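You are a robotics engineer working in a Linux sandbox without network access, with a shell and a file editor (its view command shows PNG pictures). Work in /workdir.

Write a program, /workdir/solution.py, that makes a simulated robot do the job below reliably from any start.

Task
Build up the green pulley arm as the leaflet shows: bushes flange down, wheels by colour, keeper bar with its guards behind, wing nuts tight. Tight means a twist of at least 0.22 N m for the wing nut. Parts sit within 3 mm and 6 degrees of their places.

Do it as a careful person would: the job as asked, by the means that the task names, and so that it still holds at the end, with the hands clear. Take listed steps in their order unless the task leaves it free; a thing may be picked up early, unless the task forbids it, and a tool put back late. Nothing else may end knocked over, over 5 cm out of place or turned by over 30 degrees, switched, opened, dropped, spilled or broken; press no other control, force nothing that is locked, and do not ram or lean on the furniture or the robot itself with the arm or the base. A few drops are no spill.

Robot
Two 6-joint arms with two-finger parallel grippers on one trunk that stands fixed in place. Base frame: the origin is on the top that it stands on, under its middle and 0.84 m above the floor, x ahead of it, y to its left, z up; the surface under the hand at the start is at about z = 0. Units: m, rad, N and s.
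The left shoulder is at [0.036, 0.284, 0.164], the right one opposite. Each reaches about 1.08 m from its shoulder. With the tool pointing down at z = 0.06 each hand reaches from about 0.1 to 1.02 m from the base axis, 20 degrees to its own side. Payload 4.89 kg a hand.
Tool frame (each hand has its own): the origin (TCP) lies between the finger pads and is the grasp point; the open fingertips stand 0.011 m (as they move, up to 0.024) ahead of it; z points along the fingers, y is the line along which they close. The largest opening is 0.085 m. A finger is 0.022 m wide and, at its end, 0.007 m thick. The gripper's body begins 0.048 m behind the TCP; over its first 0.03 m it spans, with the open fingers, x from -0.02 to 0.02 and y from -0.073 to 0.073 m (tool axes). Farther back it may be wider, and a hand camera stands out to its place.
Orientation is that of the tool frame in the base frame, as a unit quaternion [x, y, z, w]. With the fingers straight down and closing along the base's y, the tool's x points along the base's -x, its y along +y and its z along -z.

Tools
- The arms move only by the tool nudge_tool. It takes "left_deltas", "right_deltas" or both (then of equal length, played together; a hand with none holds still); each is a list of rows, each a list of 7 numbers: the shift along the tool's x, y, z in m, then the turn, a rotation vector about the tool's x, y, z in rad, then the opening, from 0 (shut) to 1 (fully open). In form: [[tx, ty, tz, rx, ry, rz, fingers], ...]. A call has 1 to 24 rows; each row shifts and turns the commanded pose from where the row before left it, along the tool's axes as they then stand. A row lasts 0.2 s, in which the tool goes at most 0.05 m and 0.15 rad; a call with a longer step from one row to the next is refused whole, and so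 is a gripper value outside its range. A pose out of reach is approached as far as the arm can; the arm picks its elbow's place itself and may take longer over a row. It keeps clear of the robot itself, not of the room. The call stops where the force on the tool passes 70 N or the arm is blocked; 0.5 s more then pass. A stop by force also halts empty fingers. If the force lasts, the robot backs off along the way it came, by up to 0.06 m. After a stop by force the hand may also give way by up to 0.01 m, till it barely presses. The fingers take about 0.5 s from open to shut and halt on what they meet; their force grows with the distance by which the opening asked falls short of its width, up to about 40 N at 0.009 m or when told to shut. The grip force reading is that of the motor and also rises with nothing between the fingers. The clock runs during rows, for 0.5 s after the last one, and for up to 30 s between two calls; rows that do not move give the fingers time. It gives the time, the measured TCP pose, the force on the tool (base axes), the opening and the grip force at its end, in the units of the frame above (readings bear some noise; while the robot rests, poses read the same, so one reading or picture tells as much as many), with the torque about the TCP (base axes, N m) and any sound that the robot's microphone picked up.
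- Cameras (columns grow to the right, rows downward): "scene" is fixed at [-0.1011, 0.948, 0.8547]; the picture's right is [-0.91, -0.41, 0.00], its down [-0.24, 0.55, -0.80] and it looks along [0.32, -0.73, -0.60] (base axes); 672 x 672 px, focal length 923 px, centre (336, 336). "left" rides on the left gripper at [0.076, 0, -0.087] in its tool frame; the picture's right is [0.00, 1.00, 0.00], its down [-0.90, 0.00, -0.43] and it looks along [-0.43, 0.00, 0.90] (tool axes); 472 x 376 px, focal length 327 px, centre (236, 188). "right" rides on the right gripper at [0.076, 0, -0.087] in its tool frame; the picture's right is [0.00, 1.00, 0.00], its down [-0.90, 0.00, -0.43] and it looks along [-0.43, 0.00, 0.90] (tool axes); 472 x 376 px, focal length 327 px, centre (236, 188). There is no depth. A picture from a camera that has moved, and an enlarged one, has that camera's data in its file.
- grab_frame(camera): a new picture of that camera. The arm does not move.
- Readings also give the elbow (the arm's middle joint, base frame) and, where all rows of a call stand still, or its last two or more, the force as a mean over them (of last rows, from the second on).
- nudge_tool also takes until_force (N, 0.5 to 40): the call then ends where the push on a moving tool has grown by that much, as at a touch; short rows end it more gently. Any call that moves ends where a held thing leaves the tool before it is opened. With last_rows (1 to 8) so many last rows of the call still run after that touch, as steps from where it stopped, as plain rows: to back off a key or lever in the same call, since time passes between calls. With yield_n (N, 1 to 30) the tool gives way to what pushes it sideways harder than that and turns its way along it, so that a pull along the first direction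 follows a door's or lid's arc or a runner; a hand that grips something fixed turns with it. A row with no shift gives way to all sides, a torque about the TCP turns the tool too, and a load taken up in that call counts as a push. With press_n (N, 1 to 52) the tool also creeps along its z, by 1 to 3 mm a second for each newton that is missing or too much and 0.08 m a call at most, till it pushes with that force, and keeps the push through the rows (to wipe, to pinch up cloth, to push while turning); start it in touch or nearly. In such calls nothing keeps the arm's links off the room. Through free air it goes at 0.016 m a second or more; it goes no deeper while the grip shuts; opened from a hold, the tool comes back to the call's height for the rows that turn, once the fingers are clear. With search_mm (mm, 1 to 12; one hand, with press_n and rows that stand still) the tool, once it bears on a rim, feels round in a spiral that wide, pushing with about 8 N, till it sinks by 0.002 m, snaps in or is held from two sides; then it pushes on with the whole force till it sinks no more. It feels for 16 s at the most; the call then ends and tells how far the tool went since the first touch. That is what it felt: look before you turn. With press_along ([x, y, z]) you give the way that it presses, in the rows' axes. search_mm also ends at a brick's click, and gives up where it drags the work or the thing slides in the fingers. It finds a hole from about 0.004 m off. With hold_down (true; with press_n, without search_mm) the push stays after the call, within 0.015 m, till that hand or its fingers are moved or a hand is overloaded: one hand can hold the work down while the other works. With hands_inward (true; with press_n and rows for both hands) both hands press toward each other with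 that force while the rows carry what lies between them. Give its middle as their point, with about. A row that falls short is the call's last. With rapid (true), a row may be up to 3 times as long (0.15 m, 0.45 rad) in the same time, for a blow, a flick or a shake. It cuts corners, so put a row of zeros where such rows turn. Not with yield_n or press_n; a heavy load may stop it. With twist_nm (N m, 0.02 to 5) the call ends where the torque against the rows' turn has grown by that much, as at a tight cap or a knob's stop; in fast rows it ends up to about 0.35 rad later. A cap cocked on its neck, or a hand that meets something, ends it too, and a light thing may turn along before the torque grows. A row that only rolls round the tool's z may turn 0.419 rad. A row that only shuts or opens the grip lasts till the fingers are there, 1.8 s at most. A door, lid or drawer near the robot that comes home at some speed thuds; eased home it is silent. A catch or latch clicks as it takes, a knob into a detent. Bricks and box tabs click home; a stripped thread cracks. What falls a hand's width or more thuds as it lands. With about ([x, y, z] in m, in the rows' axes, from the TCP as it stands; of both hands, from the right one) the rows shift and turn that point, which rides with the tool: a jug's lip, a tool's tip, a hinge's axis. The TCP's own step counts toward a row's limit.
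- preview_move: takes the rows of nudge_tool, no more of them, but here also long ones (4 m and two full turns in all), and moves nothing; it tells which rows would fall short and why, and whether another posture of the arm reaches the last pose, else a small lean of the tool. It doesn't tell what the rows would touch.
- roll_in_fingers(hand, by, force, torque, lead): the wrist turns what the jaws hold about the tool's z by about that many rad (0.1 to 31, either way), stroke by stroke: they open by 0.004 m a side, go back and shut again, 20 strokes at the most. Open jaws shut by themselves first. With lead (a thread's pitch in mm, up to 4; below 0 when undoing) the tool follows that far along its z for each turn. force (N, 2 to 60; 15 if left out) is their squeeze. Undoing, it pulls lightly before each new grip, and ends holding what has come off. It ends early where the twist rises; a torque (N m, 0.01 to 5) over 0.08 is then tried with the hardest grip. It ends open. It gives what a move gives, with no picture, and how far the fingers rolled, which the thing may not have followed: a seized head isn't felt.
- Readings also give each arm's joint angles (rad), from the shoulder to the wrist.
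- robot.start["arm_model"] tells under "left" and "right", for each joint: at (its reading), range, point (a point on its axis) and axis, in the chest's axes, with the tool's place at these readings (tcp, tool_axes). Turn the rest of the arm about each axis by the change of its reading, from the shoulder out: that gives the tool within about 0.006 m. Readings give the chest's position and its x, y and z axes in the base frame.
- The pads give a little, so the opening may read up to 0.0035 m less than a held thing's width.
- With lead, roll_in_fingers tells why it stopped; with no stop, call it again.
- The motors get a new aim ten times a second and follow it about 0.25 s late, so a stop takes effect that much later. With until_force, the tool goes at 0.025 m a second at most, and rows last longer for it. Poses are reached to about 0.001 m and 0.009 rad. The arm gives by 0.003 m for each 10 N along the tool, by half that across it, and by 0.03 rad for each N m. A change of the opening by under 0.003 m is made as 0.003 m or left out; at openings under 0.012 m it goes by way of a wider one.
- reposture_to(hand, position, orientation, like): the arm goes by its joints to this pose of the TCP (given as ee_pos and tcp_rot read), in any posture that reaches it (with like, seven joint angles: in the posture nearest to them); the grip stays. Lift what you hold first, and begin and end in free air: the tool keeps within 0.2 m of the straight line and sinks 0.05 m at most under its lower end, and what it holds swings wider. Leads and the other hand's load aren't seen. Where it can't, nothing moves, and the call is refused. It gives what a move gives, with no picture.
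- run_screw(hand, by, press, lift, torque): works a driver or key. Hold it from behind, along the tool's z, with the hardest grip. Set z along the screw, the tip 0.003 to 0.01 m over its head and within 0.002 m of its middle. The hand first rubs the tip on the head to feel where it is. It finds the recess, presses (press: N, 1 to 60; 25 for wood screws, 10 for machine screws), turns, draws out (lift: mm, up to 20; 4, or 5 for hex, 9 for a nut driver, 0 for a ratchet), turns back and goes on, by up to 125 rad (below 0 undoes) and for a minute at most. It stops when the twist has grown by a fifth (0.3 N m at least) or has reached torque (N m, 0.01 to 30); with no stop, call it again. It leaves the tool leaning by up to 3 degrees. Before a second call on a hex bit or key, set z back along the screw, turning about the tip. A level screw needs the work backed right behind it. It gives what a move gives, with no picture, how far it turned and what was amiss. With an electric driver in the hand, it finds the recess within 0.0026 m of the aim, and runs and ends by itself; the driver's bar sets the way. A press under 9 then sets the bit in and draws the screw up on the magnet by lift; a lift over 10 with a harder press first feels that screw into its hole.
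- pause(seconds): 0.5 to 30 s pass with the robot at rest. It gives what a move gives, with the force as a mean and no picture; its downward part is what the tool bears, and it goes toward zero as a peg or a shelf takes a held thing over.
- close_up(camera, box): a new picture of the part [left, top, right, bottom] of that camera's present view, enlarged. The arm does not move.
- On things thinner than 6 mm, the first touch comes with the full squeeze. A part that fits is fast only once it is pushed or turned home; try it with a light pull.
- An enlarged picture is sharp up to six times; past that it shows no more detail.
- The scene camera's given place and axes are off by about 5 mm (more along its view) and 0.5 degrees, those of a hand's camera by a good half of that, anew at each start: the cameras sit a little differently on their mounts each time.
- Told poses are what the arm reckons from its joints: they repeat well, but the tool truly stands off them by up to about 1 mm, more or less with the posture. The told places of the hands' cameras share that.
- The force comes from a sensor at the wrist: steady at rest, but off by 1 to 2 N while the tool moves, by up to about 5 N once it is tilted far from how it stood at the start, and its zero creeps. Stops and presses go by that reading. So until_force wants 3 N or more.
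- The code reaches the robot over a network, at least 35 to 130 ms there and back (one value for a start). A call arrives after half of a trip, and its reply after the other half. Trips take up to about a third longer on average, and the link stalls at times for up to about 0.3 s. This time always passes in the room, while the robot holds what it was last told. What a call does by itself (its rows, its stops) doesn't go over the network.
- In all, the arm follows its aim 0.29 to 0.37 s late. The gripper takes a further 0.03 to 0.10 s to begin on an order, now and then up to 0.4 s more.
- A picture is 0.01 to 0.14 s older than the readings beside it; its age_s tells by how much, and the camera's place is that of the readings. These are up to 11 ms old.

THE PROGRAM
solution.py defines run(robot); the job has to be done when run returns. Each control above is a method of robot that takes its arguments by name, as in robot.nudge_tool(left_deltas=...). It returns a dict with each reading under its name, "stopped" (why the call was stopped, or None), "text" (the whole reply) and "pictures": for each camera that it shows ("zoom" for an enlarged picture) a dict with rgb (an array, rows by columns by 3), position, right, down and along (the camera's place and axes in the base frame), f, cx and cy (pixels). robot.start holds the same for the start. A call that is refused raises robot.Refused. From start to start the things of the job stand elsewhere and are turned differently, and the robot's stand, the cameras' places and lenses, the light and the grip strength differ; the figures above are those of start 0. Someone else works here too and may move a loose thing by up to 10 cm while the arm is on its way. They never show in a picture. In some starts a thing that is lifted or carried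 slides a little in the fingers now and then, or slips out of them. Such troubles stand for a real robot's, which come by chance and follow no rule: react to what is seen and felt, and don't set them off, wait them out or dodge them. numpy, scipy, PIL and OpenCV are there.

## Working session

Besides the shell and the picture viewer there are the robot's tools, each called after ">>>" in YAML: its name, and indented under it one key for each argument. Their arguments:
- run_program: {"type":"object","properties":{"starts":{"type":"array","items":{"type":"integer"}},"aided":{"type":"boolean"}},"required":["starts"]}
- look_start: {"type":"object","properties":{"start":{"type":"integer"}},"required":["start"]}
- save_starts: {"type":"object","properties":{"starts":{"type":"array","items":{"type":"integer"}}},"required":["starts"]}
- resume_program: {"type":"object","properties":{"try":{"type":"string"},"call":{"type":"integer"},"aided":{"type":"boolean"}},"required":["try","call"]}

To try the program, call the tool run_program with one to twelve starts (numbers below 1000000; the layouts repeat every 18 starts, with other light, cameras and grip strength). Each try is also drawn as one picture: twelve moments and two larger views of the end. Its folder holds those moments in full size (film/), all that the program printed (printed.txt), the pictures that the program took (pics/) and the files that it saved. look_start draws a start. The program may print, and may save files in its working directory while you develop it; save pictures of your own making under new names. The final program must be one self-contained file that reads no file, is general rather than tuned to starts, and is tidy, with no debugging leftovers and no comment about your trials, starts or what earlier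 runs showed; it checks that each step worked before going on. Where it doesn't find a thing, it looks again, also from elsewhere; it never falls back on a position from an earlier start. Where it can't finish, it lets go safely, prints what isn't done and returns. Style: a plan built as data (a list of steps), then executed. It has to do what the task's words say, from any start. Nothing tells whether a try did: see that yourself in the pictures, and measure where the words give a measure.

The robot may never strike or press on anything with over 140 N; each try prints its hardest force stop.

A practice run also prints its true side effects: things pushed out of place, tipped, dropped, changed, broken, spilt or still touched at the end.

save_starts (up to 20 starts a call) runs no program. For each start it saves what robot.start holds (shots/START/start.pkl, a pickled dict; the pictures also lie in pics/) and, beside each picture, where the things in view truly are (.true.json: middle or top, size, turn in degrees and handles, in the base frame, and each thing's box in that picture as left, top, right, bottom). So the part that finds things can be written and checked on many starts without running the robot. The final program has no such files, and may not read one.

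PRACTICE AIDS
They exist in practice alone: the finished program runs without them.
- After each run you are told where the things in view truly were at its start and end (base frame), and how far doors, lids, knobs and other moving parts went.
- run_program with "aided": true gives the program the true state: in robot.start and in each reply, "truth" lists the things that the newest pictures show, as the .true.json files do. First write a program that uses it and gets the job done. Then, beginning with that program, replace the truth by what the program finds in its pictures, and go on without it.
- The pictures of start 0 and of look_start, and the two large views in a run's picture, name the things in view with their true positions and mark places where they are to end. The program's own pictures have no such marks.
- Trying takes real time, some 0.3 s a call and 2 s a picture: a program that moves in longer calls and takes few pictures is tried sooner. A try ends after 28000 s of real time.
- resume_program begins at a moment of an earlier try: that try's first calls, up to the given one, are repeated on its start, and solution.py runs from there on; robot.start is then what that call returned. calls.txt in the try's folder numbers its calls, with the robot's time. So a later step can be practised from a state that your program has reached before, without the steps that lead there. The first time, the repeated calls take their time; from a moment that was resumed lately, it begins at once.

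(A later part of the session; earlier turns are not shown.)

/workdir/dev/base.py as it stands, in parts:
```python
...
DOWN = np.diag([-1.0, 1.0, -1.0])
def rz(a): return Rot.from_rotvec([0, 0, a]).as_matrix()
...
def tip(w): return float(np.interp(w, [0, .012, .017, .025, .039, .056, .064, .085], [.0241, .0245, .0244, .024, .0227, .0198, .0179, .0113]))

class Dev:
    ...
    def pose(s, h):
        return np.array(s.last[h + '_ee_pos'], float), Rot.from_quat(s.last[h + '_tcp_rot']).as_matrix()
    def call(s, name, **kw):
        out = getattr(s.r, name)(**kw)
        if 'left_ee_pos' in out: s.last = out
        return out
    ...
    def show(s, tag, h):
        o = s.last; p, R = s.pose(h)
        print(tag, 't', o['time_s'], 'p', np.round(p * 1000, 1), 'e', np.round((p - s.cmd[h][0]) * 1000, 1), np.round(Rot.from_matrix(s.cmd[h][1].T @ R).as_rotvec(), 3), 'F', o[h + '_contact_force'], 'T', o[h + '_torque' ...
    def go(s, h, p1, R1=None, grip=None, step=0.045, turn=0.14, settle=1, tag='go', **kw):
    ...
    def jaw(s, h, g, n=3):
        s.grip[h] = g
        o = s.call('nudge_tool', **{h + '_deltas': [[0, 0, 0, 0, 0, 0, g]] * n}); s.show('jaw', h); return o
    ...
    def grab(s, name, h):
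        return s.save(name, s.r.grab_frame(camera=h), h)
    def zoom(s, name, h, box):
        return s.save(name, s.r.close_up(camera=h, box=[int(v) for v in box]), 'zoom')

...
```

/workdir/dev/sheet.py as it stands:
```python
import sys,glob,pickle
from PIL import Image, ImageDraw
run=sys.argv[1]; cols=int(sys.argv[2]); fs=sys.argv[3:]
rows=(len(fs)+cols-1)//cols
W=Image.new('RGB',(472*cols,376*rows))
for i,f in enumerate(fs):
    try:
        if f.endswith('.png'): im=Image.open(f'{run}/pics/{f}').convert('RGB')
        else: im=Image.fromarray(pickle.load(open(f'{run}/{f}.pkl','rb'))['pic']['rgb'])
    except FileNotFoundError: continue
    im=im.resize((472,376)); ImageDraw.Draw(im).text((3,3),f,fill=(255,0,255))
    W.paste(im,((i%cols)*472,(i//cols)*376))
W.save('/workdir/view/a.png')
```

```bash
cd /workdir && cat > dev/e6.py <<'EOF'
def run(robot):
    d = Dev(robot); h = 'left'
    d.cmd[h] = (d.cmd[h][0], DOWN)
    d.go(h, [0.232, 0.0225, 0.15], DOWN, grip=0.2, settle=4)
    studs = [np.array([0.232, 0.1423 - 0.08 * i]) for i in range(4)]
    def extra(o): print('   ', o['text'].split('chest axes')[1].split('\n')[1:])
    def press(n, rows=4, **kw):
        o = d.call('nudge_tool', left_deltas=[[0, 0, 0, 0, 0, 0, d.grip[h]]] * rows, press_n=n, **kw)
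        d.show(f'press {n}', h); extra(o)
        d.cmd[h] = (np.array([*d.cmd[h][0][:2], d.pose(h)[0][2]]), d.cmd[h][1])
    for s in studs[1:3]:
        d.go(h, [*s, 0.10], DOWN)
        d.go(h, [*s, 0.07], DOWN, step=0.004, until_force=5, tag='touch')
        press(40, 8)
        d.go(h, [*s, 0.12], DOWN)
        d.go(h, [*s, 0.12], DOWN)
    b = (0.433, 0.025); s = studs[1]
    d.go(h, [*b, 0.12], DOWN, grip=0.4)
    d.go(h, [*b, 0.08], DOWN)
    d.zoom('n_pre', h, [156, 120, 316, 248])
    d.go(h, [*b, 0.006 + tip(.017)], DOWN, step=0.02)
    d.jaw(h, 0.0)
    d.go(h, [*b, 0.11], DOWN, step=0.02)
    d.zoom('n_hand', h, [156, 170, 316, 298])
    d.go(h, [*s, 0.11], DOWN)
    d.go(h, [*s, 0.066 + 0.0264], DOWN, step=0.01)
    d.zoom('n_over', h, [156, 170, 316, 298])
    d.go(h, [*s, 0.050 + 0.0264], DOWN, step=0.001, until_force=4, tag='touch')
    d.zoom('n_on', h, [156, 170, 316, 298])
    for k in range(4):
        o = d.call('nudge_tool', left_deltas=[[0, 0, 0, 0, 0, np.pi / 16, 0]] * 4, press_n=5, twist_nm=0.15)
        d.show('turn', h); extra(o)
    d.zoom('n_t1', h, [156, 170, 316, 298])
    print([(t['name'], t['centre'], t['yaw'], t['tilt']) for t in d.truth if 'yaw' in t])
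EOF
cat dev/base.py dev/e6.py > solution.py
```

```text
(no output)
```

>>> resume_program:
  try: "006_start1"
  call: 114
  aided: true

```text
start 1: the program ran to its end; ended at 239 s after 28 calls; force stops 0; side effects: line nut is still touched; picture: runs/007_start1/film.png
truly, at the start (base frame, m): green pulley arm middle [0.232, 0.055, 0.043], turned -90.0 degrees; brass bush middle [0.348, 0.29, 0.015], turned -90.0 degrees; red pulley wheel middle [0.43, -0.091, 0.012], turned -90.0 degrees; brass bush middle [0.348, 0.24, 0.015], turned -90.0 degrees; yellow pulley wheel middle [0.43, 0.283, 0.012], turned -90.0 degrees; brass bush middle [0.433, 0.14, 0.015], turned -90.0 degrees; white pulley wheel middle [0.43, -0.173, 0.012], turned -90.0 degrees; brass bush middle [0.433, 0.085, 0.015], turned -90.0 degrees; blue pulley wheel middle [0.43, 0.201, 0.012], turned -90.0 degrees; black keeper bar middle [0.356, 0.055, 0.018], turned -90.0 degrees; wing nut middle [0.433, 0.025, 0.015], turned 180.0 degrees; wing nut middle [0.433, -0.033, 0.015], turned 180.0 degrees; wing nut middle [0.334, -0.136, 0.013], turned 148.0 degrees; wing nut middle [0.348, -0.181, 0.015], turned 180.0 degrees; lid middle [0.573, -0.306, 0.18], turned 92.0 degrees; spray bottle trigger middle [0.65, 0.233, 0.225], turned to -0.0 degrees (shut 0.0, open 20.0)
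truly, at the end (base frame, m): green pulley arm middle [0.232, 0.055, 0.043], turned -90.0 degrees; yellow pulley wheel middle [0.233, 0.061, 0.038], turned -90.0 degrees; brass bush middle [0.231, -0.018, 0.035], turned -90.0 degrees; white pulley wheel middle [0.231, -0.019, 0.038], turned -91.0 degrees; brass bush middle [0.232, -0.098, 0.035], turned -90.0 degrees; blue pulley wheel middle [0.232, -0.098, 0.035], turned -91.0 degrees; black keeper bar middle [0.243, 0.023, 0.043], turned -90.0 degrees; wing nut middle [0.232, 0.062, 0.071], turned 0.0 degrees; wing nut middle [0.433, -0.033, 0.015], turned 180.0 degrees; wing nut middle [0.337, -0.138, 0.012], turned 147.0 degrees; wing nut middle [0.348, -0.181, 0.015], turned 180.0 degrees; long beige tray middle [0.388, 0.055, 0.011], turned -90.0 degrees; bag sealer arm middle [0.48, -0.408, 0.159], turned to -0.0 degrees (shut 0.0, open 24.0); lid middle [0.573, -0.306, 0.18], turned 92.0 degrees; press stud middle [0.38, 0.37, 0.003], turned 90.0 degrees; sponge middle [0.53, 0.25, 0.016]
truly, parts that move: spray bottle trigger turns from 0 (shut) to 20 (open) degrees: -0 at the start, -0 to -0 on the way, -0 at the end; bag sealer arm turns from 0 (shut) to 24 (open) degrees: -0 at the start, -0 to -0 on the way, -0 at the end
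, -0.6, 0.1] T [0.07, -0.04, -0.01] w 0.0336 0.0 j6 0.564  
go t 221.9 p [432.4  25.3  80.4] e [-0.6  0.3  0.4] [-0.002  0.     0.002] F [0.2, 0.0, 0.5] T [0.01, 0.0, 0.01] w 0.0336 0.0 j6 0.564  
go t 223.6 p [432.5  24.9  30.1] e [-0.5 -0.1 -0.3] [-0.002  0.     0.002] F [-0.2, -1.4, 1.1] T [0.2, -0.05, 0.01] w 0.0336 0.0 j6 0.564  
jaw t 225.1 p [432.5  24.9  30.2] e [-0.4 -0.1 -0.1] [-0.001  0.     0.001] F [-0.2, -1.3, 1.1] T [0.19, -0.04, 0.0] w 0.0168 40.9 j6 0.564  
go t 226.8 p [432.5  24.9 109.9] e [-0.5 -0.1 -0.1] [-0.002  0.     0.002] F [0.1, -0.9, 0.0] T [0.13, -0.01, -0.02] w 0.0168 41.3 j6 0.564  
go t 228.9 p [231.4  62.  109.8] e [-0.6 -0.3 -0.2] [-0.002  0.     0.002] F [0.9, -1.1, 0.6] T [0.18, 0.11, -0.01] w 0.0168 40.6 j6 0.778  
go t 230.2 p [231.3  61.9  92.5] e [-0.7 -0.4  0.1] [0.    0.    0.002] F [-0.2, 0.1, 0.9] T [0.0, -0.02, 0.0] w 0.0168 40.5 j6 0.778  
touch t 232.5 p [231.1  62.   86.9] e [-0.8 -0.2 -0. ] [-0.002  0.     0.002] F [0.3, -1.0, 0.8] T [0.16, 0.01, -0.01] w 0.0168 40.7 j6 0.778 stopped in row 8 (left hand): the force on the tool changed by as much 
turn t 234.1 p [231.3  62.4  86.7] e [-0.6  0.2 -0.2] [-0.004  0.002  0.786] F [-2.1, 2.6, 4.9] T [0.15, 0.13, 0.03] w 0.0168 40.7 j6 -0.005  
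    []
turn t 235.7 p [231.8  62.6  86.5] e [-0.1  0.4 -0.4] [-0.002 -0.002  1.568] F [1.8, 3.0, 3.4] T [0.14, 0.01, 0.05] w 0.0168 40.6 j6 -0.789  
    []
turn t 237.2 p [232.1  62.4  86.4] e [ 0.2  0.2 -0.5] [-0.005  0.     2.351] F [2.4, 1.6, 3.1] T [0.2, 0.03, 0.03] w 0.0168 40.8 j6 -1.571  
    []
turn t 238.7 p [232.5  62.2  86.2] e [ 0.6 -0.  -0.7] [ 9.00e-03  3.00e-03 -3.14e+00] F [-0.5, -0.7, 2.9] T [0.17, 0.01, 0.02] w 0.0168 41.1 j6 -2.363  
    []
[('green pulley arm', [0.232, 0.055, 0.043], -90.0, 0), ('brass bush', [0.232, 0.142, 0.035], -90.0, 0), ('red pulley wheel', [0.232, 0.141, 0.035], -90.0, 0), ('brass bush', [0.232, 0.062, 0.035], -90.0, 0), ('yellow pulley wheel', [0.233, 0.061, 0.038], -90.0, 0), ('brass bush', [0.231, -0.018, 0.035], -90.0, 0), ('white pulley wheel', [0.231, -0.019, 0.038], -91.0, 0), ('brass bush', [0.232, -0.098, 0.035], -90.0, 0), ('blue pulley wheel', [0.232, -0.098, 0.035], -91.0, 0), ('black keeper bar', [0.243, 0.023, 0.043], -90.0, 0), ('wing nut', [0.232, 0.062, 0.071], 0.0, 0), ('wing nut', [0.433, -0.033, 0.015], 180.0, 0), ('wing nut', [0.337, -0.138, 0.012], 147.0, 90), ('wing nut', [0.348, -0.181, 0.015], 180.0, 0), ('long beige tray', [0.388, 0.055, 0.011], -90.0, 0)]
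```

```bash
cd /workdir && head -14 runs/007_start1/printed.txt | cut -c1-220; python3 dev/sheet.py runs/007_start1 3 n_pre n_hand n_over n_on n_t1; cat runs/007_start1/calls.txt | tail -4
```

```text
go t 202.8 p [232.2  22.4 150.1] e [ 0.2 -0.1  0.1] [0.    0.004 0.002] F [0.8, -0.8, 0.0] T [0.13, 0.09, -0.03] w 0.0171 0.1 j6 0.845  
go t 204.1 p [231.7  62.8 100.2] e [-0.3  0.5  0.2] [-0.004  0.     0.002] F [-0.1, -0.8, 0.9] T [0.11, -0.04, 0.0] w 0.0168 0.1 j6 0.778  
touch t 206.3 p [231.6  62.4  79.2] e [-0.4  0.1 -0. ] [-0.004 -0.     0.002] F [0.6, -0.6, 2.1] T [0.09, 0.05, -0.01] w 0.0168 0.1 j6 0.778 stopped in row 8 (left hand): the force on the tool changed by as much 
press 40 t 208.6 p [232.1  61.3  78. ] e [ 0.1 -1.  -1.2] [ 0.    -0.     0.002] F [-6.6, 2.7, 39.6] T [0.28, 0.24, 0.0] w 0.0136 2.3 j6 0.778  
    []
go t 210.3 p [231.8  62.2 105.3] e [ -0.2  -0.1 -14.7] [-0.002  0.002  0.002] F [-0.5, -1.0, -0.4] T [0.14, -0.09, -0.02] w 0.0171 0.0 j6 0.777  
go t 211.4 p [231.9  62.5 109.3] e [ -0.1   0.2 -10.7] [-0.002  0.002  0.002] F [0.0, -0.1, -0.7] T [0.02, -0.03, -0.01] w 0.0171 0.1 j6 0.777  
go t 212.8 p [231.9 -17.5  91.5] e [-0.1  0.2 -8.5] [-0.004  0.002  0.002] F [0.2, -0.9, -0.6] T [0.14, 0.02, -0.02] w 0.0171 0.0 j6 0.906  
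touch t 214.5 p [232.2 -17.8  78.3] e [ 0.2 -0.1  0. ] [-0.002  0.002  0.002] F [0.0, -0.3, 1.1] T [0.0, -0.06, 0.0] w 0.0171 0.2 j6 0.904 stopped in row 6 (left hand): the force on the tool changed by as much 
press 40 t 216.8 p [232.2 -18.4  78. ] e [ 0.2 -0.7 -0.3] [ 0.002 -0.002  0.002] F [-4.3, 6.3, 39.0] T [0.25, 0.17, -0.01] w 0.0147 6.0 j6 0.906  
    []
go t 217.7 p [230.9 -17.  104.6] e [-1.1  0.7  0. ] [ 0.    -0.     0.002] F [0.7, -0.8, 0.0] T [0.12, 0.07, -0.02] w 0.0168 0.1 j6 0.906 stopped in row 2 (left hand): the held thing left the tool; the comman 
go t 218.8 p [231.2 -17.3 119.8] e [-0.8  0.4 -0.2] [0.    0.    0.002] F [0.3, -1.2, -0.1] T [0.17, 0.01, -0.02] w 0.0168 0.2 j6 0.906  
go t 220.8 p [432.1  25.1 119.8] e [-0.9  0.1 -0.2] [0.    0.    0.002] F [-0.2, -0.6, 0.1] T [0.07, -0.04, -0.01] w 0.0336 0.0 j6 0.564  
139 235.7 s nudge_tool
140 237.2 s nudge_tool
141 238.7 s nudge_tool
142 238.8 s close_up
```

View /workdir/view/a.png

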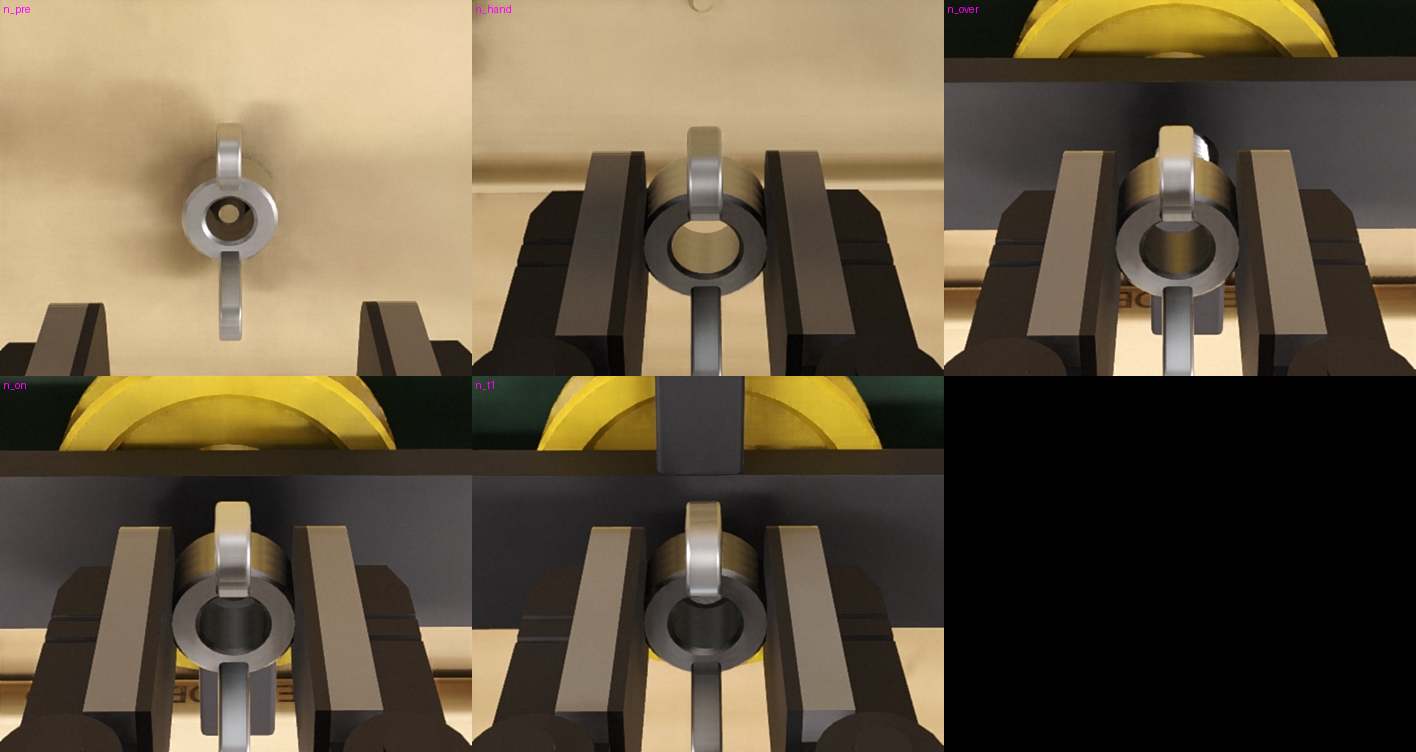

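```bash
cd /workdir && sed -n 40,46p runs/006_start1/calls.txt; cat > dev/e7.py <<'EOF'
def run(robot):
    d = Dev(robot); h = 'left'
    d.cmd[h] = (d.cmd[h][0], DOWN)
    studs = [np.array([0.232, 0.1425 - 0.08 * i]) for i in range(4)]
    def tr(name):
        d.grab('t', h); print('   TRUTH', [(t['name'][:6], t['centre'], t['yaw'], t['tilt']) for t in d.truth if name in t['name'] or ('bush' in t['name'])])
    def press(n, rows=4, turn=0, **kw):
        o = d.call('nudge_tool', left_deltas=[[0, 0, 0, 0, 0, turn, d.grip[h]]] * rows, press_n=n, **kw)
        d.cmd[h] = (np.array([*d.cmd[h][0][:2], d.pose(h)[0][2]]), d.cmd[h][1] @ rz(turn * rows))
        d.show(f'press {n}', h)
    wheels = [(0.43, -0.091), (0.43, 0.283), (0.43, -0.173), (0.43, 0.201)]
    for i, (b, s) in enumerate(zip(wheels, studs)):
        d.go(h, [*b, 0.11], DOWN, grip=0.8)
        d.go(h, [*b, 0.006 + tip(.056)], DOWN, step=0.02)
        d.jaw(h, 0.0)
        d.go(h, [*b, 0.11], DOWN, step=0.03)
        d.go(h, [*s, 0.11], DOWN)
        d.go(h, [*s, 0.048 + 0.022], DOWN, step=0.01)
        if i == 0:
            d.go(h, [*s, 0.0435 + 0.022], DOWN, step=0.002, tag='in')
        if i in (1, 3):
            for k in range(10):
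                d.go(h, [*s, 0.066 - 0.002 * k], DOWN, tag='in step')
            for k in range(6):
                d.go(h, [*s, 0.050 + 0.003 * k], DOWN, tag='in pull')
        if i == 2:
            d.go(h, [*s, 0.023 + 0.022], DOWN, step=0.002, until_force=5, tag='insert')
            for k in range(6): press(6, 4, 0.03)
        d.jaw(h, 0.8)
        d.go(h, [*s, 0.11], DOWN)
        tr(['red', 'yellow', 'white', 'blue'][i])
EOF
cat dev/base.py dev/e7.py > solution.py
```

```text
40 72.1 s nudge_tool
41 74.0 s nudge_tool
42 75.4 s nudge_tool
43 77.3 s nudge_tool
44 79.2 s nudge_tool
45 80.8 s nudge_tool
46 82.3 s nudge_tool
```

>>> resume_program:
  try: "006_start1"
  call: 42
  aided: true

```text
start 1: the program ran to its end; ended at 182 s after 76 calls; force stops 0; side effects: none; picture: runs/008_start1/film.png
truly, at the start (base frame, m): green pulley arm middle [0.232, 0.055, 0.043], turned -90.0 degrees; brass bush middle [0.348, 0.29, 0.015], turned -90.0 degrees; red pulley wheel middle [0.43, -0.091, 0.012], turned -90.0 degrees; brass bush middle [0.348, 0.24, 0.015], turned -90.0 degrees; yellow pulley wheel middle [0.43, 0.283, 0.012], turned -90.0 degrees; brass bush middle [0.433, 0.14, 0.015], turned -90.0 degrees; white pulley wheel middle [0.43, -0.173, 0.012], turned -90.0 degrees; brass bush middle [0.433, 0.085, 0.015], turned -90.0 degrees; blue pulley wheel middle [0.43, 0.201, 0.012], turned -90.0 degrees; black keeper bar middle [0.356, 0.055, 0.018], turned -90.0 degrees; wing nut middle [0.433, 0.025, 0.015], turned 180.0 degrees; wing nut middle [0.433, -0.033, 0.015], turned 180.0 degrees; wing nut middle [0.334, -0.136, 0.013], turned 148.0 degrees; wing nut middle [0.348, -0.181, 0.015], turned 180.0 degrees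; lid middle [0.573, -0.306, 0.18], turned 92.0 degrees; spray bottle trigger middle [0.65, 0.233, 0.225], turned to -0.0 degrees (shut 0.0, open 20.0)
truly, at the end (base frame, m): green pulley arm middle [0.232, 0.055, 0.043], turned -90.0 degrees; red pulley wheel middle [0.232, 0.142, 0.035], turned -90.0 degrees; brass bush middle [0.232, 0.063, 0.035], turned -90.0 degrees; yellow pulley wheel middle [0.232, 0.063, 0.04], turned -90.0 degrees; brass bush middle [0.232, -0.018, 0.035], turned -131.0 degrees; white pulley wheel middle [0.232, -0.018, 0.041], turned -131.0 degrees; brass bush middle [0.232, -0.096, 0.035], turned -90.0 degrees; blue pulley wheel middle [0.232, -0.097, 0.043], turned -90.0 degrees; black keeper bar middle [0.356, 0.055, 0.018], turned -90.0 degrees; wing nut middle [0.433, -0.033, 0.015], turned 180.0 degrees; wing nut middle [0.337, -0.138, 0.012], turned 147.0 degrees; wing nut middle [0.348, -0.181, 0.015], turned 180.0 degrees; long beige tray middle [0.388, 0.055, 0.011], turned -90.0 degrees; bag sealer arm middle [0.48, -0.408, 0.159], turned to -0.0 degrees (shut 0.0, open 24.0); lid middle [0.573, -0.306, 0.18], turned 92.0 degrees; hand wash bottle middle [0.573, -0.306, 0.094], turned 92.0 degrees
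truly, parts that move: spray bottle trigger turns from 0 (shut) to 20 (open) degrees: -0 at the start, -0 to -0 on the way, -0 at the end; bag sealer arm turns from 0 (shut) to 24 (open) degrees: -0 at the start, -0 to -0 on the way, -0 at the end
7  0.1 -0.2] [0. 0. 0.] F [0.1, -1.4, 1.6] T [0.2, 0.03, 0.0] w 0.056 40.6 j6 1.0  
in step t 164.7 p [232.8 -97.5  63.5] e [0.8 0.  1.5] [0. 0. 0.] F [-0.5, -0.9, 5.5] T [0.23, 0.01, 0.0] w 0.056 41.4 j6 1.0  
in step t 165.8 p [232.8 -97.9  61.9] e [ 0.8 -0.4  1.9] [0. 0. 0.] F [-1.1, 0.1, 6.2] T [0.14, -0.02, 0.0] w 0.056 40.5 j6 1.0  
in step t 166.9 p [232.8 -98.1  61.6] e [ 0.8 -0.6  3.6] [0. 0. 0.] F [-1.7, 1.3, 10.5] T [0.19, 0.02, 0.01] w 0.056 40.5 j6 1.002  
in step t 168.0 p [232.7 -98.2  60.4] e [ 0.7 -0.7  4.4] [0. 0. 0.] F [-2.0, 2.2, 10.8] T [0.14, 0.02, 0.0] w 0.056 41.0 j6 1.002  
in step t 169.1 p [232.5 -98.2  59.7] e [ 0.5 -0.7  5.7] [ 0.002 -0.002  0.   ] F [-0.8, 1.7, 14.0] T [0.07, -0.01, 0.0] w 0.056 41.1 j6 1.002  
in step t 170.3 p [232.6 -98.2  57.8] e [ 0.6 -0.7  5.8] [0.002 0.002 0.   ] F [-4.7, 2.5, 16.1] T [0.05, 0.08, 0.0] w 0.056 40.6 j6 1.0  
in step t 171.4 p [232.6 -98.1  57.3] e [ 0.6 -0.6  7.3] [ 0.004 -0.002  0.   ] F [-3.0, 1.3, 18.6] T [0.04, 0.07, 0.01] w 0.056 41.0 j6 1.0  
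in step t 172.5 p [232.5 -98.4  55.6] e [ 0.5 -0.9  7.6] [ 0.002 -0.002  0.   ] F [-1.7, 2.9, 19.0] T [0.06, -0.04, 0.01] w 0.056 40.6 j6 1.002  
in pull t 173.7 p [232.5 -98.3  55.6] e [ 0.5 -0.8  5.6] [ 0.004 -0.002  0.   ] F [-2.6, 0.0, 15.3] T [0.03, 0.0, 0.0] w 0.056 41.2 j6 1.002  
in pull t 174.8 p [232.6 -98.2  55.6] e [ 0.6 -0.7  2.6] [ 0.004 -0.002  0.   ] F [-1.6, -2.0, 7.7] T [-0.02, -0.06, 0.01] w 0.056 41.1 j6 1.0  
in pull t 175.9 p [232.6 -98.3  55.7] e [ 0.6 -0.8 -0.3] [0. 0. 0.] F [-0.5, -0.1, 1.4] T [0.01, -0.06, -0.01] w 0.056 41.3 j6 1.002  
in pull t 177.1 p [231.7 -97.6  58.4] e [-0.3 -0.1 -0.6] [0. 0. 0.] F [0.0, -0.1, -0.2] T [0.01, -0.02, -0.01] w 0.056 41.0 j6 1.002  
in pull t 178.2 p [232.1 -97.4  62.2] e [0.1 0.1 0.2] [0. 0. 0.] F [-0.3, -0.4, -0.4] T [-0.01, -0.04, -0.01] w 0.056 41.1 j6 1.002  
in pull t 179.3 p [232.3 -97.2  64.6] e [ 0.3  0.3 -0.4] [0. 0. 0.] F [0.4, -0.7, -1.0] T [0.07, 0.05, -0.01] w 0.056 40.5 j6 1.002  
jaw t 180.8 p [232.3 -97.2  64.6] e [ 0.2  0.2 -0.3] [0. 0. 0.] F [0.7, -0.3, -0.3] T [0.06, 0.07, -0.02] w 0.0675 0.0 j6 1.002  
go t 182.1 p [232.1 -96.9 110.7] e [0.1 0.6 0.7] [0. 0. 0.] F [0.4, -0.8, -0.2] T [0.12, 0.04, -0.02] w 0.0675 0.1 j6 1.002  
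   TRUTH [('brass ', [0.232, 0.142, 0.035], -90.0, 0), ('brass ', [0.232, 0.063, 0.035], -90.0, 0), ('brass ', [0.232, -0.018, 0.035], -131.0, 0), ('brass ', [0.232, -0.096, 0.035], -90.0, 0), ('blue p', [0.232, -0.097, 0.043], -90.0, 0)]
```

```bash
cd /workdir && grep -vE "^go|^jaw" runs/008_start1/printed.txt | cut -c1-330
```

```text
in t 87.8 p [232.  142.3  65.4] e [ 0.  -0.2 -0.1] [0. 0. 0.] F [0.1, 0.0, 0.8] T [0.0, 0.02, 0.01] w 0.056 40.4 j6 0.593  
   TRUTH [('brass ', [0.232, 0.143, 0.035], -90.0, 0), ('red pu', [0.232, 0.142, 0.035], -90.0, 0), ('brass ', [0.232, 0.063, 0.035], -90.0, 0), ('brass ', [0.232, -0.018, 0.035], -90.0, 0), ('brass ', [0.232, -0.098, 0.035], -90.0, 0)]
in step t 102.9 p [232.5  62.2  65.8] e [ 0.5 -0.3 -0.2] [0. 0. 0.] F [0.7, -0.7, 1.0] T [0.09, 0.08, 0.0] w 0.056 40.4 j6 0.777  
in step t 104.0 p [232.3  62.7  63.5] e [ 0.3  0.2 -0.5] [0. 0. 0.] F [1.1, -0.5, 0.6] T [0.06, 0.15, 0.0] w 0.056 40.2 j6 0.777  
in step t 105.1 p [232.3  62.4  62.8] e [ 0.3 -0.1  0.8] [0. 0. 0.] F [0.2, 0.2, 4.2] T [0.06, 0.1, 0.0] w 0.056 40.6 j6 0.777  
in step t 106.2 p [232.4  62.3  62.4] e [ 0.4 -0.2  2.4] [ 0.002 -0.002  0.   ] F [-0.1, 0.4, 8.8] T [0.09, 0.14, -0.01] w 0.056 40.5 j6 0.777  
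in step t 107.3 p [232.5  62.3  60.5] e [ 0.5 -0.2  2.5] [ 0.002 -0.002  0.   ] F [-0.8, 1.2, 9.7] T [-0.01, 0.04, 0.0] w 0.056 40.6 j6 0.777  
in step t 108.5 p [232.3  62.1  60. ] e [ 0.3 -0.4  4. ] [ 0.002 -0.002  0.   ] F [-1.7, 0.9, 13.6] T [0.14, 0.06, 0.0] w 0.056 40.4 j6 0.777  
in step t 109.6 p [232.2  62.2  58.5] e [ 0.2 -0.3  4.5] [ 0.004 -0.004  0.   ] F [0.5, -0.7, 14.3] T [0.19, 0.15, 0.0] w 0.056 40.9 j6 0.777  
in step t 110.7 p [232.4  62.2  57.3] e [ 0.4 -0.3  5.3] [ 0.004 -0.004  0.   ] F [-0.9, 0.5, 16.3] T [0.12, 0.03, 0.01] w 0.056 40.9 j6 0.777  
in step t 111.9 p [232.4  62.1  55.3] e [ 0.4 -0.4  5.3] [ 0.004 -0.004  0.   ] F [-0.7, 0.2, 16.0] T [0.13, 0.01, 0.0] w 0.056 40.5 j6 0.777  
in step t 113.0 p [232.3  62.2  53.3] e [ 0.3 -0.3  5.3] [ 0.004 -0.004  0.   ] F [-0.6, -0.6, 15.1] T [0.22, 0.0, 0.0] w 0.056 41.0 j6 0.777  
in pull t 114.1 p [232.3  62.2  53.3] e [ 0.3 -0.3  3.3] [ 0.004 -0.004  0.   ] F [0.7, -1.7, 8.3] T [0.15, -0.05, 0.0] w 0.056 40.6 j6 0.777  
in pull t 115.2 p [231.6  62.5  53.1] e [-0.4  0.   0.1] [ 0.002 -0.002  0.   ] F [1.0, -1.5, 0.3] T [0.12, -0.01, 0.01] w 0.056 41.0 j6 0.777  
in pull t 116.4 p [231.7  62.6  55.8] e [-0.3  0.1 -0.2] [0. 0. 0.] F [0.2, -0.3, -0.8] T [0.03, 0.02, 0.0] w 0.056 40.6 j6 0.777  
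in pull t 117.5 p [231.6  62.5  58.7] e [-0.4  0.  -0.3] [ 0.    -0.002  0.   ] F [0.5, -0.3, -0.7] T [0.03, 0.04, -0.01] w 0.056 41.0 j6 0.777  
in pull t 118.6 p [231.8  62.7  61.4] e [-0.2  0.2 -0.6] [ 0.    -0.002  0.   ] F [-0.1, -1.4, -0.4] T [0.15, -0.07, -0.01] w 0.056 40.8 j6 0.777  
in pull t 119.7 p [232.1  62.2  65.1] e [ 0.1 -0.3  0.1] [ 0.    -0.002  0.   ] F [0.9, -0.6, -0.8] T [0.08, 0.12, -0.02] w 0.056 40.9 j6 0.777  
   TRUTH [('brass ', [0.232, 0.143, 0.035], -90.0, 0), ('brass ', [0.232, 0.063, 0.035], -90.0, 0), ('yellow', [0.232, 0.063, 0.04], -90.0, 0), ('brass ', [0.232, -0.018, 0.035], -90.0, 0), ('brass ', [0.232, -0.098, 0.035], -90.0, 0)]
insert t 136.4 p [232.  -17.7  54. ] e [-0.1 -0.2  0. ] [ 0.002 -0.004  0.002] F [0.4, -0.6, 1.4] T [0.11, 0.01, -0.01] w 0.056 40.7 j6 0.908 stopped in row 10 (left hand): the force on the tool changed by as muc 
press 6 t 137.9 p [232.3 -17.9  54. ] e [ 0.2 -0.4  0. ] [ 0.002 -0.006 -0.002] F [-0.5, 0.3, 6.5] T [0.13, -0.02, 0.03] w 0.056 41.0 j6 0.792  
press 6 t 139.5 p [232.4 -17.8  54. ] e [ 0.3 -0.3  0. ] [ 0.001 -0.006 -0.004] F [-1.0, 0.6, 6.5] T [0.15, -0.03, 0.03] w 0.056 40.4 j6 0.674  
press 6 t 141.0 p [232.5 -17.8  54. ] e [ 0.4 -0.3  0. ] [ 0.001 -0.004 -0.002] F [-0.3, -0.2, 3.8] T [0.15, 0.0, 0.02] w 0.056 40.7 j6 0.55  
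press 6 t 142.5 p [232.5 -17.9  54. ] e [ 0.4 -0.4  0. ] [ 0.001 -0.004 -0.002] F [0.0, -0.2, 3.9] T [0.13, 0.04, 0.01] w 0.056 40.3 j6 0.429  
press 6 t 144.0 p [232.5 -17.9  54. ] e [ 0.4 -0.4  0. ] [ 0.003 -0.005 -0.005] F [-0.9, 0.9, 6.9] T [0.08, 0.01, 0.03] w 0.056 41.1 j6 0.312  
press 6 t 145.6 p [232.4 -17.9  54.2] e [ 0.3 -0.4  0. ] [ 0.002 -0.005 -0.003] F [-1.2, 0.6, 6.0] T [0.13, -0.05, 0.03] w 0.056 40.5 j6 0.188  
   TRUTH [('brass ', [0.232, 0.143, 0.035], -90.0, 0), ('brass ', [0.232, 0.063, 0.035], -90.0, 0), ('brass ', [0.232, -0.018, 0.035], -131.0, 0), ('white ', [0.232, -0.018, 0.041], -131.0, 0), ('brass ', [0.232, -0.098, 0.035], -90.0, 0)]
in step t 162.4 p [232.5 -97.5  65.4] e [ 0.5  0.  -0.6] [0. 0. 0.] F [0.1, -0.6, 1.5] T [0.08, -0.01, 0.0] w 0.056 40.1 j6 1.0  
in step t 163.5 p [232.7 -97.4  63.8] e [ 0.7  0.1 -0.2] [0. 0. 0.] F [0.1, -1.4, 1.6] T [0.2, 0.03, 0.0] w 0.056 40.6 j6 1.0  
in step t 164.7 p [232.8 -97.5  63.5] e [0.8 0.  1.5] [0. 0. 0.] F [-0.5, -0.9, 5.5] T [0.23, 0.01, 0.0] w 0.056 41.4 j6 1.0  
in step t 165.8 p [232.8 -97.9  61.9] e [ 0.8 -0.4  1.9] [0. 0. 0.] F [-1.1, 0.1, 6.2] T [0.14, -0.02, 0.0] w 0.056 40.5 j6 1.0  
in step t 166.9 p [232.8 -98.1  61.6] e [ 0.8 -0.6  3.6] [0. 0. 0.] F [-1.7, 1.3, 10.5] T [0.19, 0.02, 0.01] w 0.056 40.5 j6 1.002  
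in step t 168.0 p [232.7 -98.2  60.4] e [ 0.7 -0.7  4.4] [0. 0. 0.] F [-2.0, 2.2, 10.8] T [0.14, 0.02, 0.0] w 0.056 41.0 j6 1.002  
in step t 169.1 p [232.5 -98.2  59.7] e [ 0.5 -0.7  5.7] [ 0.002 -0.002  0.   ] F [-0.8, 1.7, 14.0] T [0.07, -0.01, 0.0] w 0.056 41.1 j6 1.002  
in step t 170.3 p [232.6 -98.2  57.8] e [ 0.6 -0.7  5.8] [0.002 0.002 0.   ] F [-4.7, 2.5, 16.1] T [0.05, 0.08, 0.0] w 0.056 40.6 j6 1.0  
in step t 171.4 p [232.6 -98.1  57.3] e [ 0.6 -0.6  7.3] [ 0.004 -0.002  0.   ] F [-3.0, 1.3, 18.6] T [0.04, 0.07, 0.01] w 0.056 41.0 j6 1.0  
in step t 172.5 p [232.5 -98.4  55.6] e [ 0.5 -0.9  7.6] [ 0.002 -0.002  0.   ] F [-1.7, 2.9, 19.0] T [0.06, -0.04, 0.01] w 0.056 40.6 j6 1.002  
in pull t 173.7 p [232.5 -98.3  55.6] e [ 0.5 -0.8  5.6] [ 0.004 -0.002  0.   ] F [-2.6, 0.0, 15.3] T [0.03, 0.0, 0.0] w 0.056 41.2 j6 1.002  
in pull t 174.8 p [232.6 -98.2  55.6] e [ 0.6 -0.7  2.6] [ 0.004 -0.002  0.   ] F [-1.6, -2.0, 7.7] T [-0.02, -0.06, 0.01] w 0.056 41.1 j6 1.0  
in pull t 175.9 p [232.6 -98.3  55.7] e [ 0.6 -0.8 -0.3] [0. 0. 0.] F [-0.5, -0.1, 1.4] T [0.01, -0.06, -0.01] w 0.056 41.3 j6 1.002  
in pull t 177.1 p [231.7 -97.6  58.4] e [-0.3 -0.1 -0.6] [0. 0. 0.] F [0.0, -0.1, -0.2] T [0.01, -0.02, -0.01] w 0.056 41.0 j6 1.002  
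in pull t 178.2 p [232.1 -97.4  62.2] e [0.1 0.1 0.2] [0. 0. 0.] F [-0.3, -0.4, -0.4] T [-0.01, -0.04, -0.01] w 0.056 41.1 j6 1.002  
in pull t 179.3 p [232.3 -97.2  64.6] e [ 0.3  0.3 -0.4] [0. 0. 0.] F [0.4, -0.7, -1.0] T [0.07, 0.05, -0.01] w 0.056 40.5 j6 1.002  
   TRUTH [('brass ', [0.232, 0.142, 0.035], -90.0, 0), ('brass ', [0.232, 0.063, 0.035], -90.0, 0), ('brass ', [0.232, -0.018, 0.035], -131.0, 0), ('brass ', [0.232, -0.096, 0.035], -90.0, 0), ('blue p', [0.232, -0.097, 0.043], -90.0, 0)]
```

```bash
cd /workdir && cat > dev/e8.py <<'EOF'
def run(robot):
    d = Dev(robot); h = 'left'
    d.cmd[h] = (d.cmd[h][0], DOWN)
    studs = [np.array([0.232, 0.1425 - 0.08 * i]) for i in range(4)]
    def tr(name, tag):
        d.grab('t', h)
        w = [t for t in d.truth if name in t['name']][0]
        b = [t for t in d.truth if 'bush' in t['name'] and abs(t['centre'][1] - w['centre'][1]) < .02]
        print('   TRUTH', tag, [(t['name'][:6], t['centre'], t['yaw'], t['tilt']) for t in [w] + b]); return w['centre'][2]
    def press(n, rows=4, turn=0, **kw):
        o = d.call('nudge_tool', left_deltas=[[0, 0, 0, 0, 0, turn, d.grip[h]]] * rows, press_n=n, **kw)
        d.cmd[h] = (np.array([*d.cmd[h][0][:2], d.pose(h)[0][2]]), d.cmd[h][1] @ rz(turn * rows))
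        d.show(f'press {n}', h)
    wheels = [(0.43, -0.091), (0.43, 0.283), (0.43, -0.173), (0.43, 0.201)]
    rng = np.random.default_rng(0)
    for i, (b, s) in enumerate(zip(wheels, studs)):
        name = ['red', 'yellow', 'white', 'blue'][i]
        d.go(h, [*b, 0.11], DOWN, grip=0.8)
        d.go(h, [*b, 0.006 + tip(.056)], DOWN, step=0.02)
        d.jaw(h, 0.0)
        d.go(h, [*b, 0.11], DOWN, step=0.03)
        d.go(h, [*s, 0.11], DOWN)
        for k in range(5):
            a = rng.uniform(0, 6.28); r = [0, 0.0005, 0.001, 0.0015, 0.001][k]; off = r * np.array([np.cos(a), np.sin(a)])
            depth = [0.0025, 0.001, 0.0, 0.0015][i]
            d.go(h, [*(s + off), 0.049 + 0.022], DOWN, step=0.01)
            d.go(h, [*(s + off), 0.046 - depth + 0.0222], DOWN, step=0.002, tag='in')
            d.jaw(h, 0.76)
            z = tr(name, f'off {np.round(off*1000,1)} depth {depth}')
            if z > 0.0365:
                d.go(h, [*s, 0.11], DOWN)
                d.jaw(h, 0.36)
                d.go(h, [*s, z + .008 + .028], DOWN)
                for n in (10, 25, 50): press(n, 8)
                d.go(h, [*s, 0.12], DOWN)
                tr(name, 'pressed')
                break
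            if k < 4:
                d.go(h, [*s, 0.029 + tip(.056)], DOWN, step=0.01)
                d.jaw(h, 0.0)
                d.go(h, [*s, 0.049 + 0.022], DOWN, step=0.005, tag='lift')
        d.go(h, [*s, 0.12], DOWN)
EOF
cat dev/base.py dev/e8.py > solution.py
```

```text
(no output)
```

>>> resume_program:
  try: "006_start1"
  call: 42
  aided: true

```text
start 1: the program ran to its end; ended at 185 s after 72 calls; force stops 0; side effects: none; picture: runs/009_start1/film.png
truly, at the start (base frame, m): green pulley arm middle [0.232, 0.055, 0.043], turned -90.0 degrees; brass bush middle [0.348, 0.29, 0.015], turned -90.0 degrees; red pulley wheel middle [0.43, -0.091, 0.012], turned -90.0 degrees; brass bush middle [0.348, 0.24, 0.015], turned -90.0 degrees; yellow pulley wheel middle [0.43, 0.283, 0.012], turned -90.0 degrees; brass bush middle [0.433, 0.14, 0.015], turned -90.0 degrees; white pulley wheel middle [0.43, -0.173, 0.012], turned -90.0 degrees; brass bush middle [0.433, 0.085, 0.015], turned -90.0 degrees; blue pulley wheel middle [0.43, 0.201, 0.012], turned -90.0 degrees; black keeper bar middle [0.356, 0.055, 0.018], turned -90.0 degrees; wing nut middle [0.433, 0.025, 0.015], turned 180.0 degrees; wing nut middle [0.433, -0.033, 0.015], turned 180.0 degrees; wing nut middle [0.334, -0.136, 0.013], turned 148.0 degrees; wing nut middle [0.348, -0.181, 0.015], turned 180.0 degrees; lid middle [0.573, -0.306, 0.18], turned 92.0 degrees; spray bottle trigger middle [0.65, 0.233, 0.225], turned to -0.0 degrees (shut 0.0, open 20.0)
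truly, at the end (base frame, m): green pulley arm middle [0.232, 0.055, 0.043], turned -90.0 degrees; red pulley wheel middle [0.232, 0.143, 0.035], turned -90.0 degrees; brass bush middle [0.232, 0.063, 0.035], turned -90.0 degrees; yellow pulley wheel middle [0.232, 0.063, 0.035], turned -90.0 degrees; brass bush middle [0.232, -0.018, 0.035], turned -90.0 degrees; white pulley wheel middle [0.232, -0.018, 0.035], turned -90.0 degrees; brass bush middle [0.233, -0.097, 0.035], turned -90.0 degrees; blue pulley wheel middle [0.233, -0.097, 0.035], turned -90.0 degrees; black keeper bar middle [0.356, 0.055, 0.018], turned -90.0 degrees; wing nut middle [0.337, -0.138, 0.012], turned 147.0 degrees; wing nut middle [0.348, -0.181, 0.015], turned 180.0 degrees; long beige tray middle [0.388, 0.055, 0.011], turned -90.0 degrees; bag sealer arm middle [0.48, -0.408, 0.159], turned to -0.0 degrees (shut 0.0, open 24.0); lid middle [0.573, -0.306, 0.18], turned 92.0 degrees; hand wash bottle middle [0.573, -0.306, 0.094], turned 92.0 degrees; bag sealer middle [0.415, -0.435, 0.05], turned -90.0 degrees
truly, parts that move: spray bottle trigger turns from 0 (shut) to 20 (open) degrees: -0 at the start, -0 to -0 on the way, -0 at the end; bag sealer arm turns from 0 (shut) to 24 (open) degrees: -0 at the start, -0 to -0 on the way, -0 at the end
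29.1 200.9 110.3] e [-0.9 -0.1  0.3] [0.    0.002 0.002] F [0.0, -1.1, 0.4] T [0.15, -0.01, -0.02] w 0.0679 0.0 j6 0.215  
go t 161.1 p [430.  201.1  25.5] e [ 0.   0.1 -0.3] [0.    0.    0.002] F [-0.5, -1.0, 0.5] T [0.14, -0.09, 0.0] w 0.0679 0.0 j6 0.215  
jaw t 162.6 p [429.9 201.1  25.7] e [-0.1  0.1 -0. ] [-0.002  0.     0.001] F [0.6, -1.1, 1.1] T [0.15, 0.07, -0.01] w 0.056 40.5 j6 0.216  
go t 164.2 p [430.  201.2 109.7] e [ 0.   0.2 -0.3] [-0.002  0.     0.002] F [-0.2, -0.9, 0.7] T [0.11, -0.05, -0.02] w 0.056 40.4 j6 0.216  
go t 166.7 p [231.7 -97.4 109.9] e [-0.3  0.1 -0.1] [0.    0.    0.002] F [-0.3, -0.8, 0.7] T [0.13, -0.05, -0.01] w 0.056 40.7 j6 1.0  
go t 168.4 p [232.1 -97.7  70.9] e [ 0.1 -0.2 -0.1] [0.    0.    0.002] F [0.0, -0.9, 0.5] T [0.13, -0.01, 0.0] w 0.056 40.5 j6 1.0  
in t 169.9 p [231.9 -97.5  66.5] e [-0.1  0.  -0.2] [0.    0.    0.002] F [0.3, -1.0, 0.5] T [0.14, 0.03, 0.0] w 0.056 40.9 j6 1.0  
jaw t 171.4 p [231.9 -97.5  66.4] e [-0.1  0.  -0.3] [0.    0.    0.001] F [0.1, -0.5, 1.1] T [0.07, 0.01, 0.0] w 0.0648 0.0 j6 1.0  
   TRUTH off [0. 0.] depth 0.0015 [('blue p', [0.232, -0.097, 0.047], -90.0, 0), ('brass ', [0.232, -0.098, 0.035], -90.0, 0)]
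go t 172.7 p [232.1 -97.4 110.1] e [0.1 0.1 0.1] [0.    0.    0.002] F [0.5, -0.7, -0.1] T [0.09, 0.07, -0.02] w 0.0648 0.0 j6 1.0  
jaw t 174.3 p [232.1 -97.4 110. ] e [ 0.1  0.1 -0. ] [0.    0.    0.001] F [0.4, -0.7, 0.0] T [0.11, 0.05, -0.01] w 0.0308 0.1 j6 1.0  
go t 175.4 p [232.  -97.2  82.8] e [ 0.   0.3 -0.2] [0.    0.    0.002] F [0.5, 0.1, 1.0] T [-0.01, 0.06, 0.0] w 0.0308 0.1 j6 0.998  
press 10 t 177.7 p [232.3 -97.7  78.3] e [ 0.3 -0.3  0. ] [-0.002  0.     0.001] F [-0.8, 1.1, 10.8] T [0.25, 0.11, -0.01] w 0.0311 1.9 j6 0.998  
press 25 t 180.0 p [232.7 -97.8  67.6] e [ 0.7 -0.4  0. ] [ 0.004 -0.     0.001] F [-1.6, -0.3, 17.6] T [0.06, 0.07, 0.0] w 0.0311 2.2 j6 0.998  
press 50 t 183.0 p [232.9 -98.9  65.3] e [ 0.9 -1.5  0. ] [-0.    -0.002  0.001] F [-4.5, 5.0, 53.4] T [0.4, 0.24, 0.01] w 0.0347 12.2 j6 1.0  
go t 183.9 p [232.6 -96.9  87. ] e [0.6 0.6 0. ] [0.    0.    0.002] F [-0.3, -0.8, -0.1] T [0.13, -0.07, -0.02] w 0.0311 0.1 j6 0.998 stopped in row 2 (left hand): the held thing left the tool; the comman 
   TRUTH pressed [('blue p', [0.233, -0.097, 0.035], -90.0, 0), ('brass ', [0.233, -0.097, 0.035], -90.0, 0)]
go t 185.2 p [232.5 -96.5 120. ] e [0.5 1.  0. ] [0.    0.    0.002] F [0.3, -0.1, 0.8] T [0.01, 0.03, -0.02] w 0.0311 0.1 j6 0.998
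```

```bash
cd /workdir && grep -vE "^go|^jaw|^lift" runs/009_start1/printed.txt | cut -c1-150
```

```text
in t 87.8 p [231.5 142.8  66.1] e [-0.5  0.3  0.4] [0. 0. 0.] F [0.3, -0.6, 0.9] T [0.09, 0.03, 0.01] w 0.056 40.4 j6 0.592  
   TRUTH off [-0. -0.] depth 0.0025 [('red pu', [0.232, 0.143, 0.049], -90.0, 0), ('brass ', [0.232, 0.143, 0.035], -90.0, 0)]
press 10 t 95.6 p [232.2 142.4  79.6] e [ 0.2 -0.   0. ] [ 0.002 -0.004  0.   ] F [0.1, -0.6, 6.9] T [0.0, 0.0, 0.0] w 0.0308 0.1 j6 0.592  
press 25 t 97.9 p [232.9 141.7  70.2] e [ 0.9 -0.7  0. ] [ 0.002 -0.002  0.   ] F [-1.5, 0.1, 18.7] T [0.15, 0.14, 0.0] w 0.0311 1.8 j6 0.593  
press 50 t 100.2 p [232.8 141.7  66.4] e [ 0.8 -0.7  0. ] [ 0.    -0.002  0.002] F [-6.3, 4.1, 50.2] T [0.14, 0.28, 0.01] w 0.029 9.7 j6 0.593  
   TRUTH pressed [('red pu', [0.232, 0.143, 0.035], -90.0, 0), ('brass ', [0.232, 0.143, 0.035], -90.0, 0)]
in t 115.1 p [231.5  62.1  67.4] e [-0.5 -0.4  0.2] [ 0.    -0.002  0.002] F [0.7, -0.2, 0.4] T [0.04, 0.08, 0.01] w 0.056 41.0 j6 0.778  
   TRUTH off [-0.  0.] depth 0.001 [('yellow', [0.232, 0.062, 0.05], -90.0, 0), ('brass ', [0.232, 0.063, 0.035], -90.0, 0)]
press 10 t 122.8 p [232.   62.1  80. ] e [ 0.1 -0.4  0. ] [ 0.    -0.001  0.001] F [-0.6, 1.0, 8.7] T [0.07, 0.11, 0.0] w 0.0308 0.4 j6 0.778  
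press 25 t 125.2 p [231.9  61.9  68. ] e [ 0.  -0.6  0. ] [ 0.002 -0.004  0.001] F [-1.4, 0.6, 16.2] T [0.18, 0.01, -0.01] w 0.0311 1.6 j6 0.778  
press 50 t 127.5 p [232.   61.7  66.4] e [ 0.1 -0.8  0. ] [ 0.    -0.001  0.001] F [-10.0, 5.9, 51.2] T [0.22, 0.27, 0.01] w 0.0297 9.3 j6 0.777  
   TRUTH pressed [('yellow', [0.232, 0.063, 0.035], -90.0, 0), ('brass ', [0.232, 0.063, 0.035], -90.0, 0)]
in t 142.2 p [231.8 -18.   68.1] e [-0.2 -0.5 -0.1] [ 0.    -0.002  0.002] F [-0.1, -1.2, 0.5] T [0.18, -0.04, 0.01] w 0.056 40.9 j6 0.906  
   TRUTH off [0. 0.] depth 0.0 [('white ', [0.232, -0.017, 0.047], -90.0, 4), ('brass ', [0.232, -0.018, 0.035], -90.0, 0)]
press 10 t 149.9 p [232.6 -17.9  78.1] e [ 0.7 -0.3  0. ] [ 0.    -0.004  0.001] F [-0.4, 0.2, 10.3] T [0.16, -0.07, 0.0] w 0.0311 1.2 j6 0.906  
press 25 t 152.3 p [232.9 -18.7  69.9] e [ 1.  -1.1  0. ] [ 0.002 -0.004  0.001] F [0.4, -0.1, 19.3] T [0.23, 0.03, 0.01] w 0.0311 2.0 j6 0.906  
press 50 t 154.6 p [232.9 -19.   66.4] e [ 1.  -1.4  0. ] [ 0.002 -0.004  0.001] F [-4.3, 7.0, 49.9] T [0.51, 0.18, 0.02] w 0.0297 11.8 j6 0.906  
   TRUTH pressed [('white ', [0.232, -0.018, 0.035], -90.0, 0), ('brass ', [0.232, -0.018, 0.035], -90.0, 0)]
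in t 169.9 p [231.9 -97.5  66.5] e [-0.1  0.  -0.2] [0.    0.    0.002] F [0.3, -1.0, 0.5] T [0.14, 0.03, 0.0] w 0.056 40.9 j6 1.0  
   TRUTH off [0. 0.] depth 0.0015 [('blue p', [0.232, -0.097, 0.047], -90.0, 0), ('brass ', [0.232, -0.098, 0.035], -90.0, 0)]
press 10 t 177.7 p [232.3 -97.7  78.3] e [ 0.3 -0.3  0. ] [-0.002  0.     0.001] F [-0.8, 1.1, 10.8] T [0.25, 0.11, -0.01] w 0.0311 1.9 j6 0.998  
press 25 t 180.0 p [232.7 -97.8  67.6] e [ 0.7 -0.4  0. ] [ 0.004 -0.     0.001] F [-1.6, -0.3, 17.6] T [0.06, 0.07, 0.0] w 0.0311 2.2 j6 0.998  
press 50 t 183.0 p [232.9 -98.9  65.3] e [ 0.9 -1.5  0. ] [-0.    -0.002  0.001] F [-4.5, 5.0, 53.4] T [0.4, 0.24, 0.01] w 0.0347 12.2 j6 1.0  
   TRUTH pressed [('blue p', [0.233, -0.097, 0.035], -90.0, 0), ('brass ', [0.233, -0.097, 0.035], -90.0, 0)]
```

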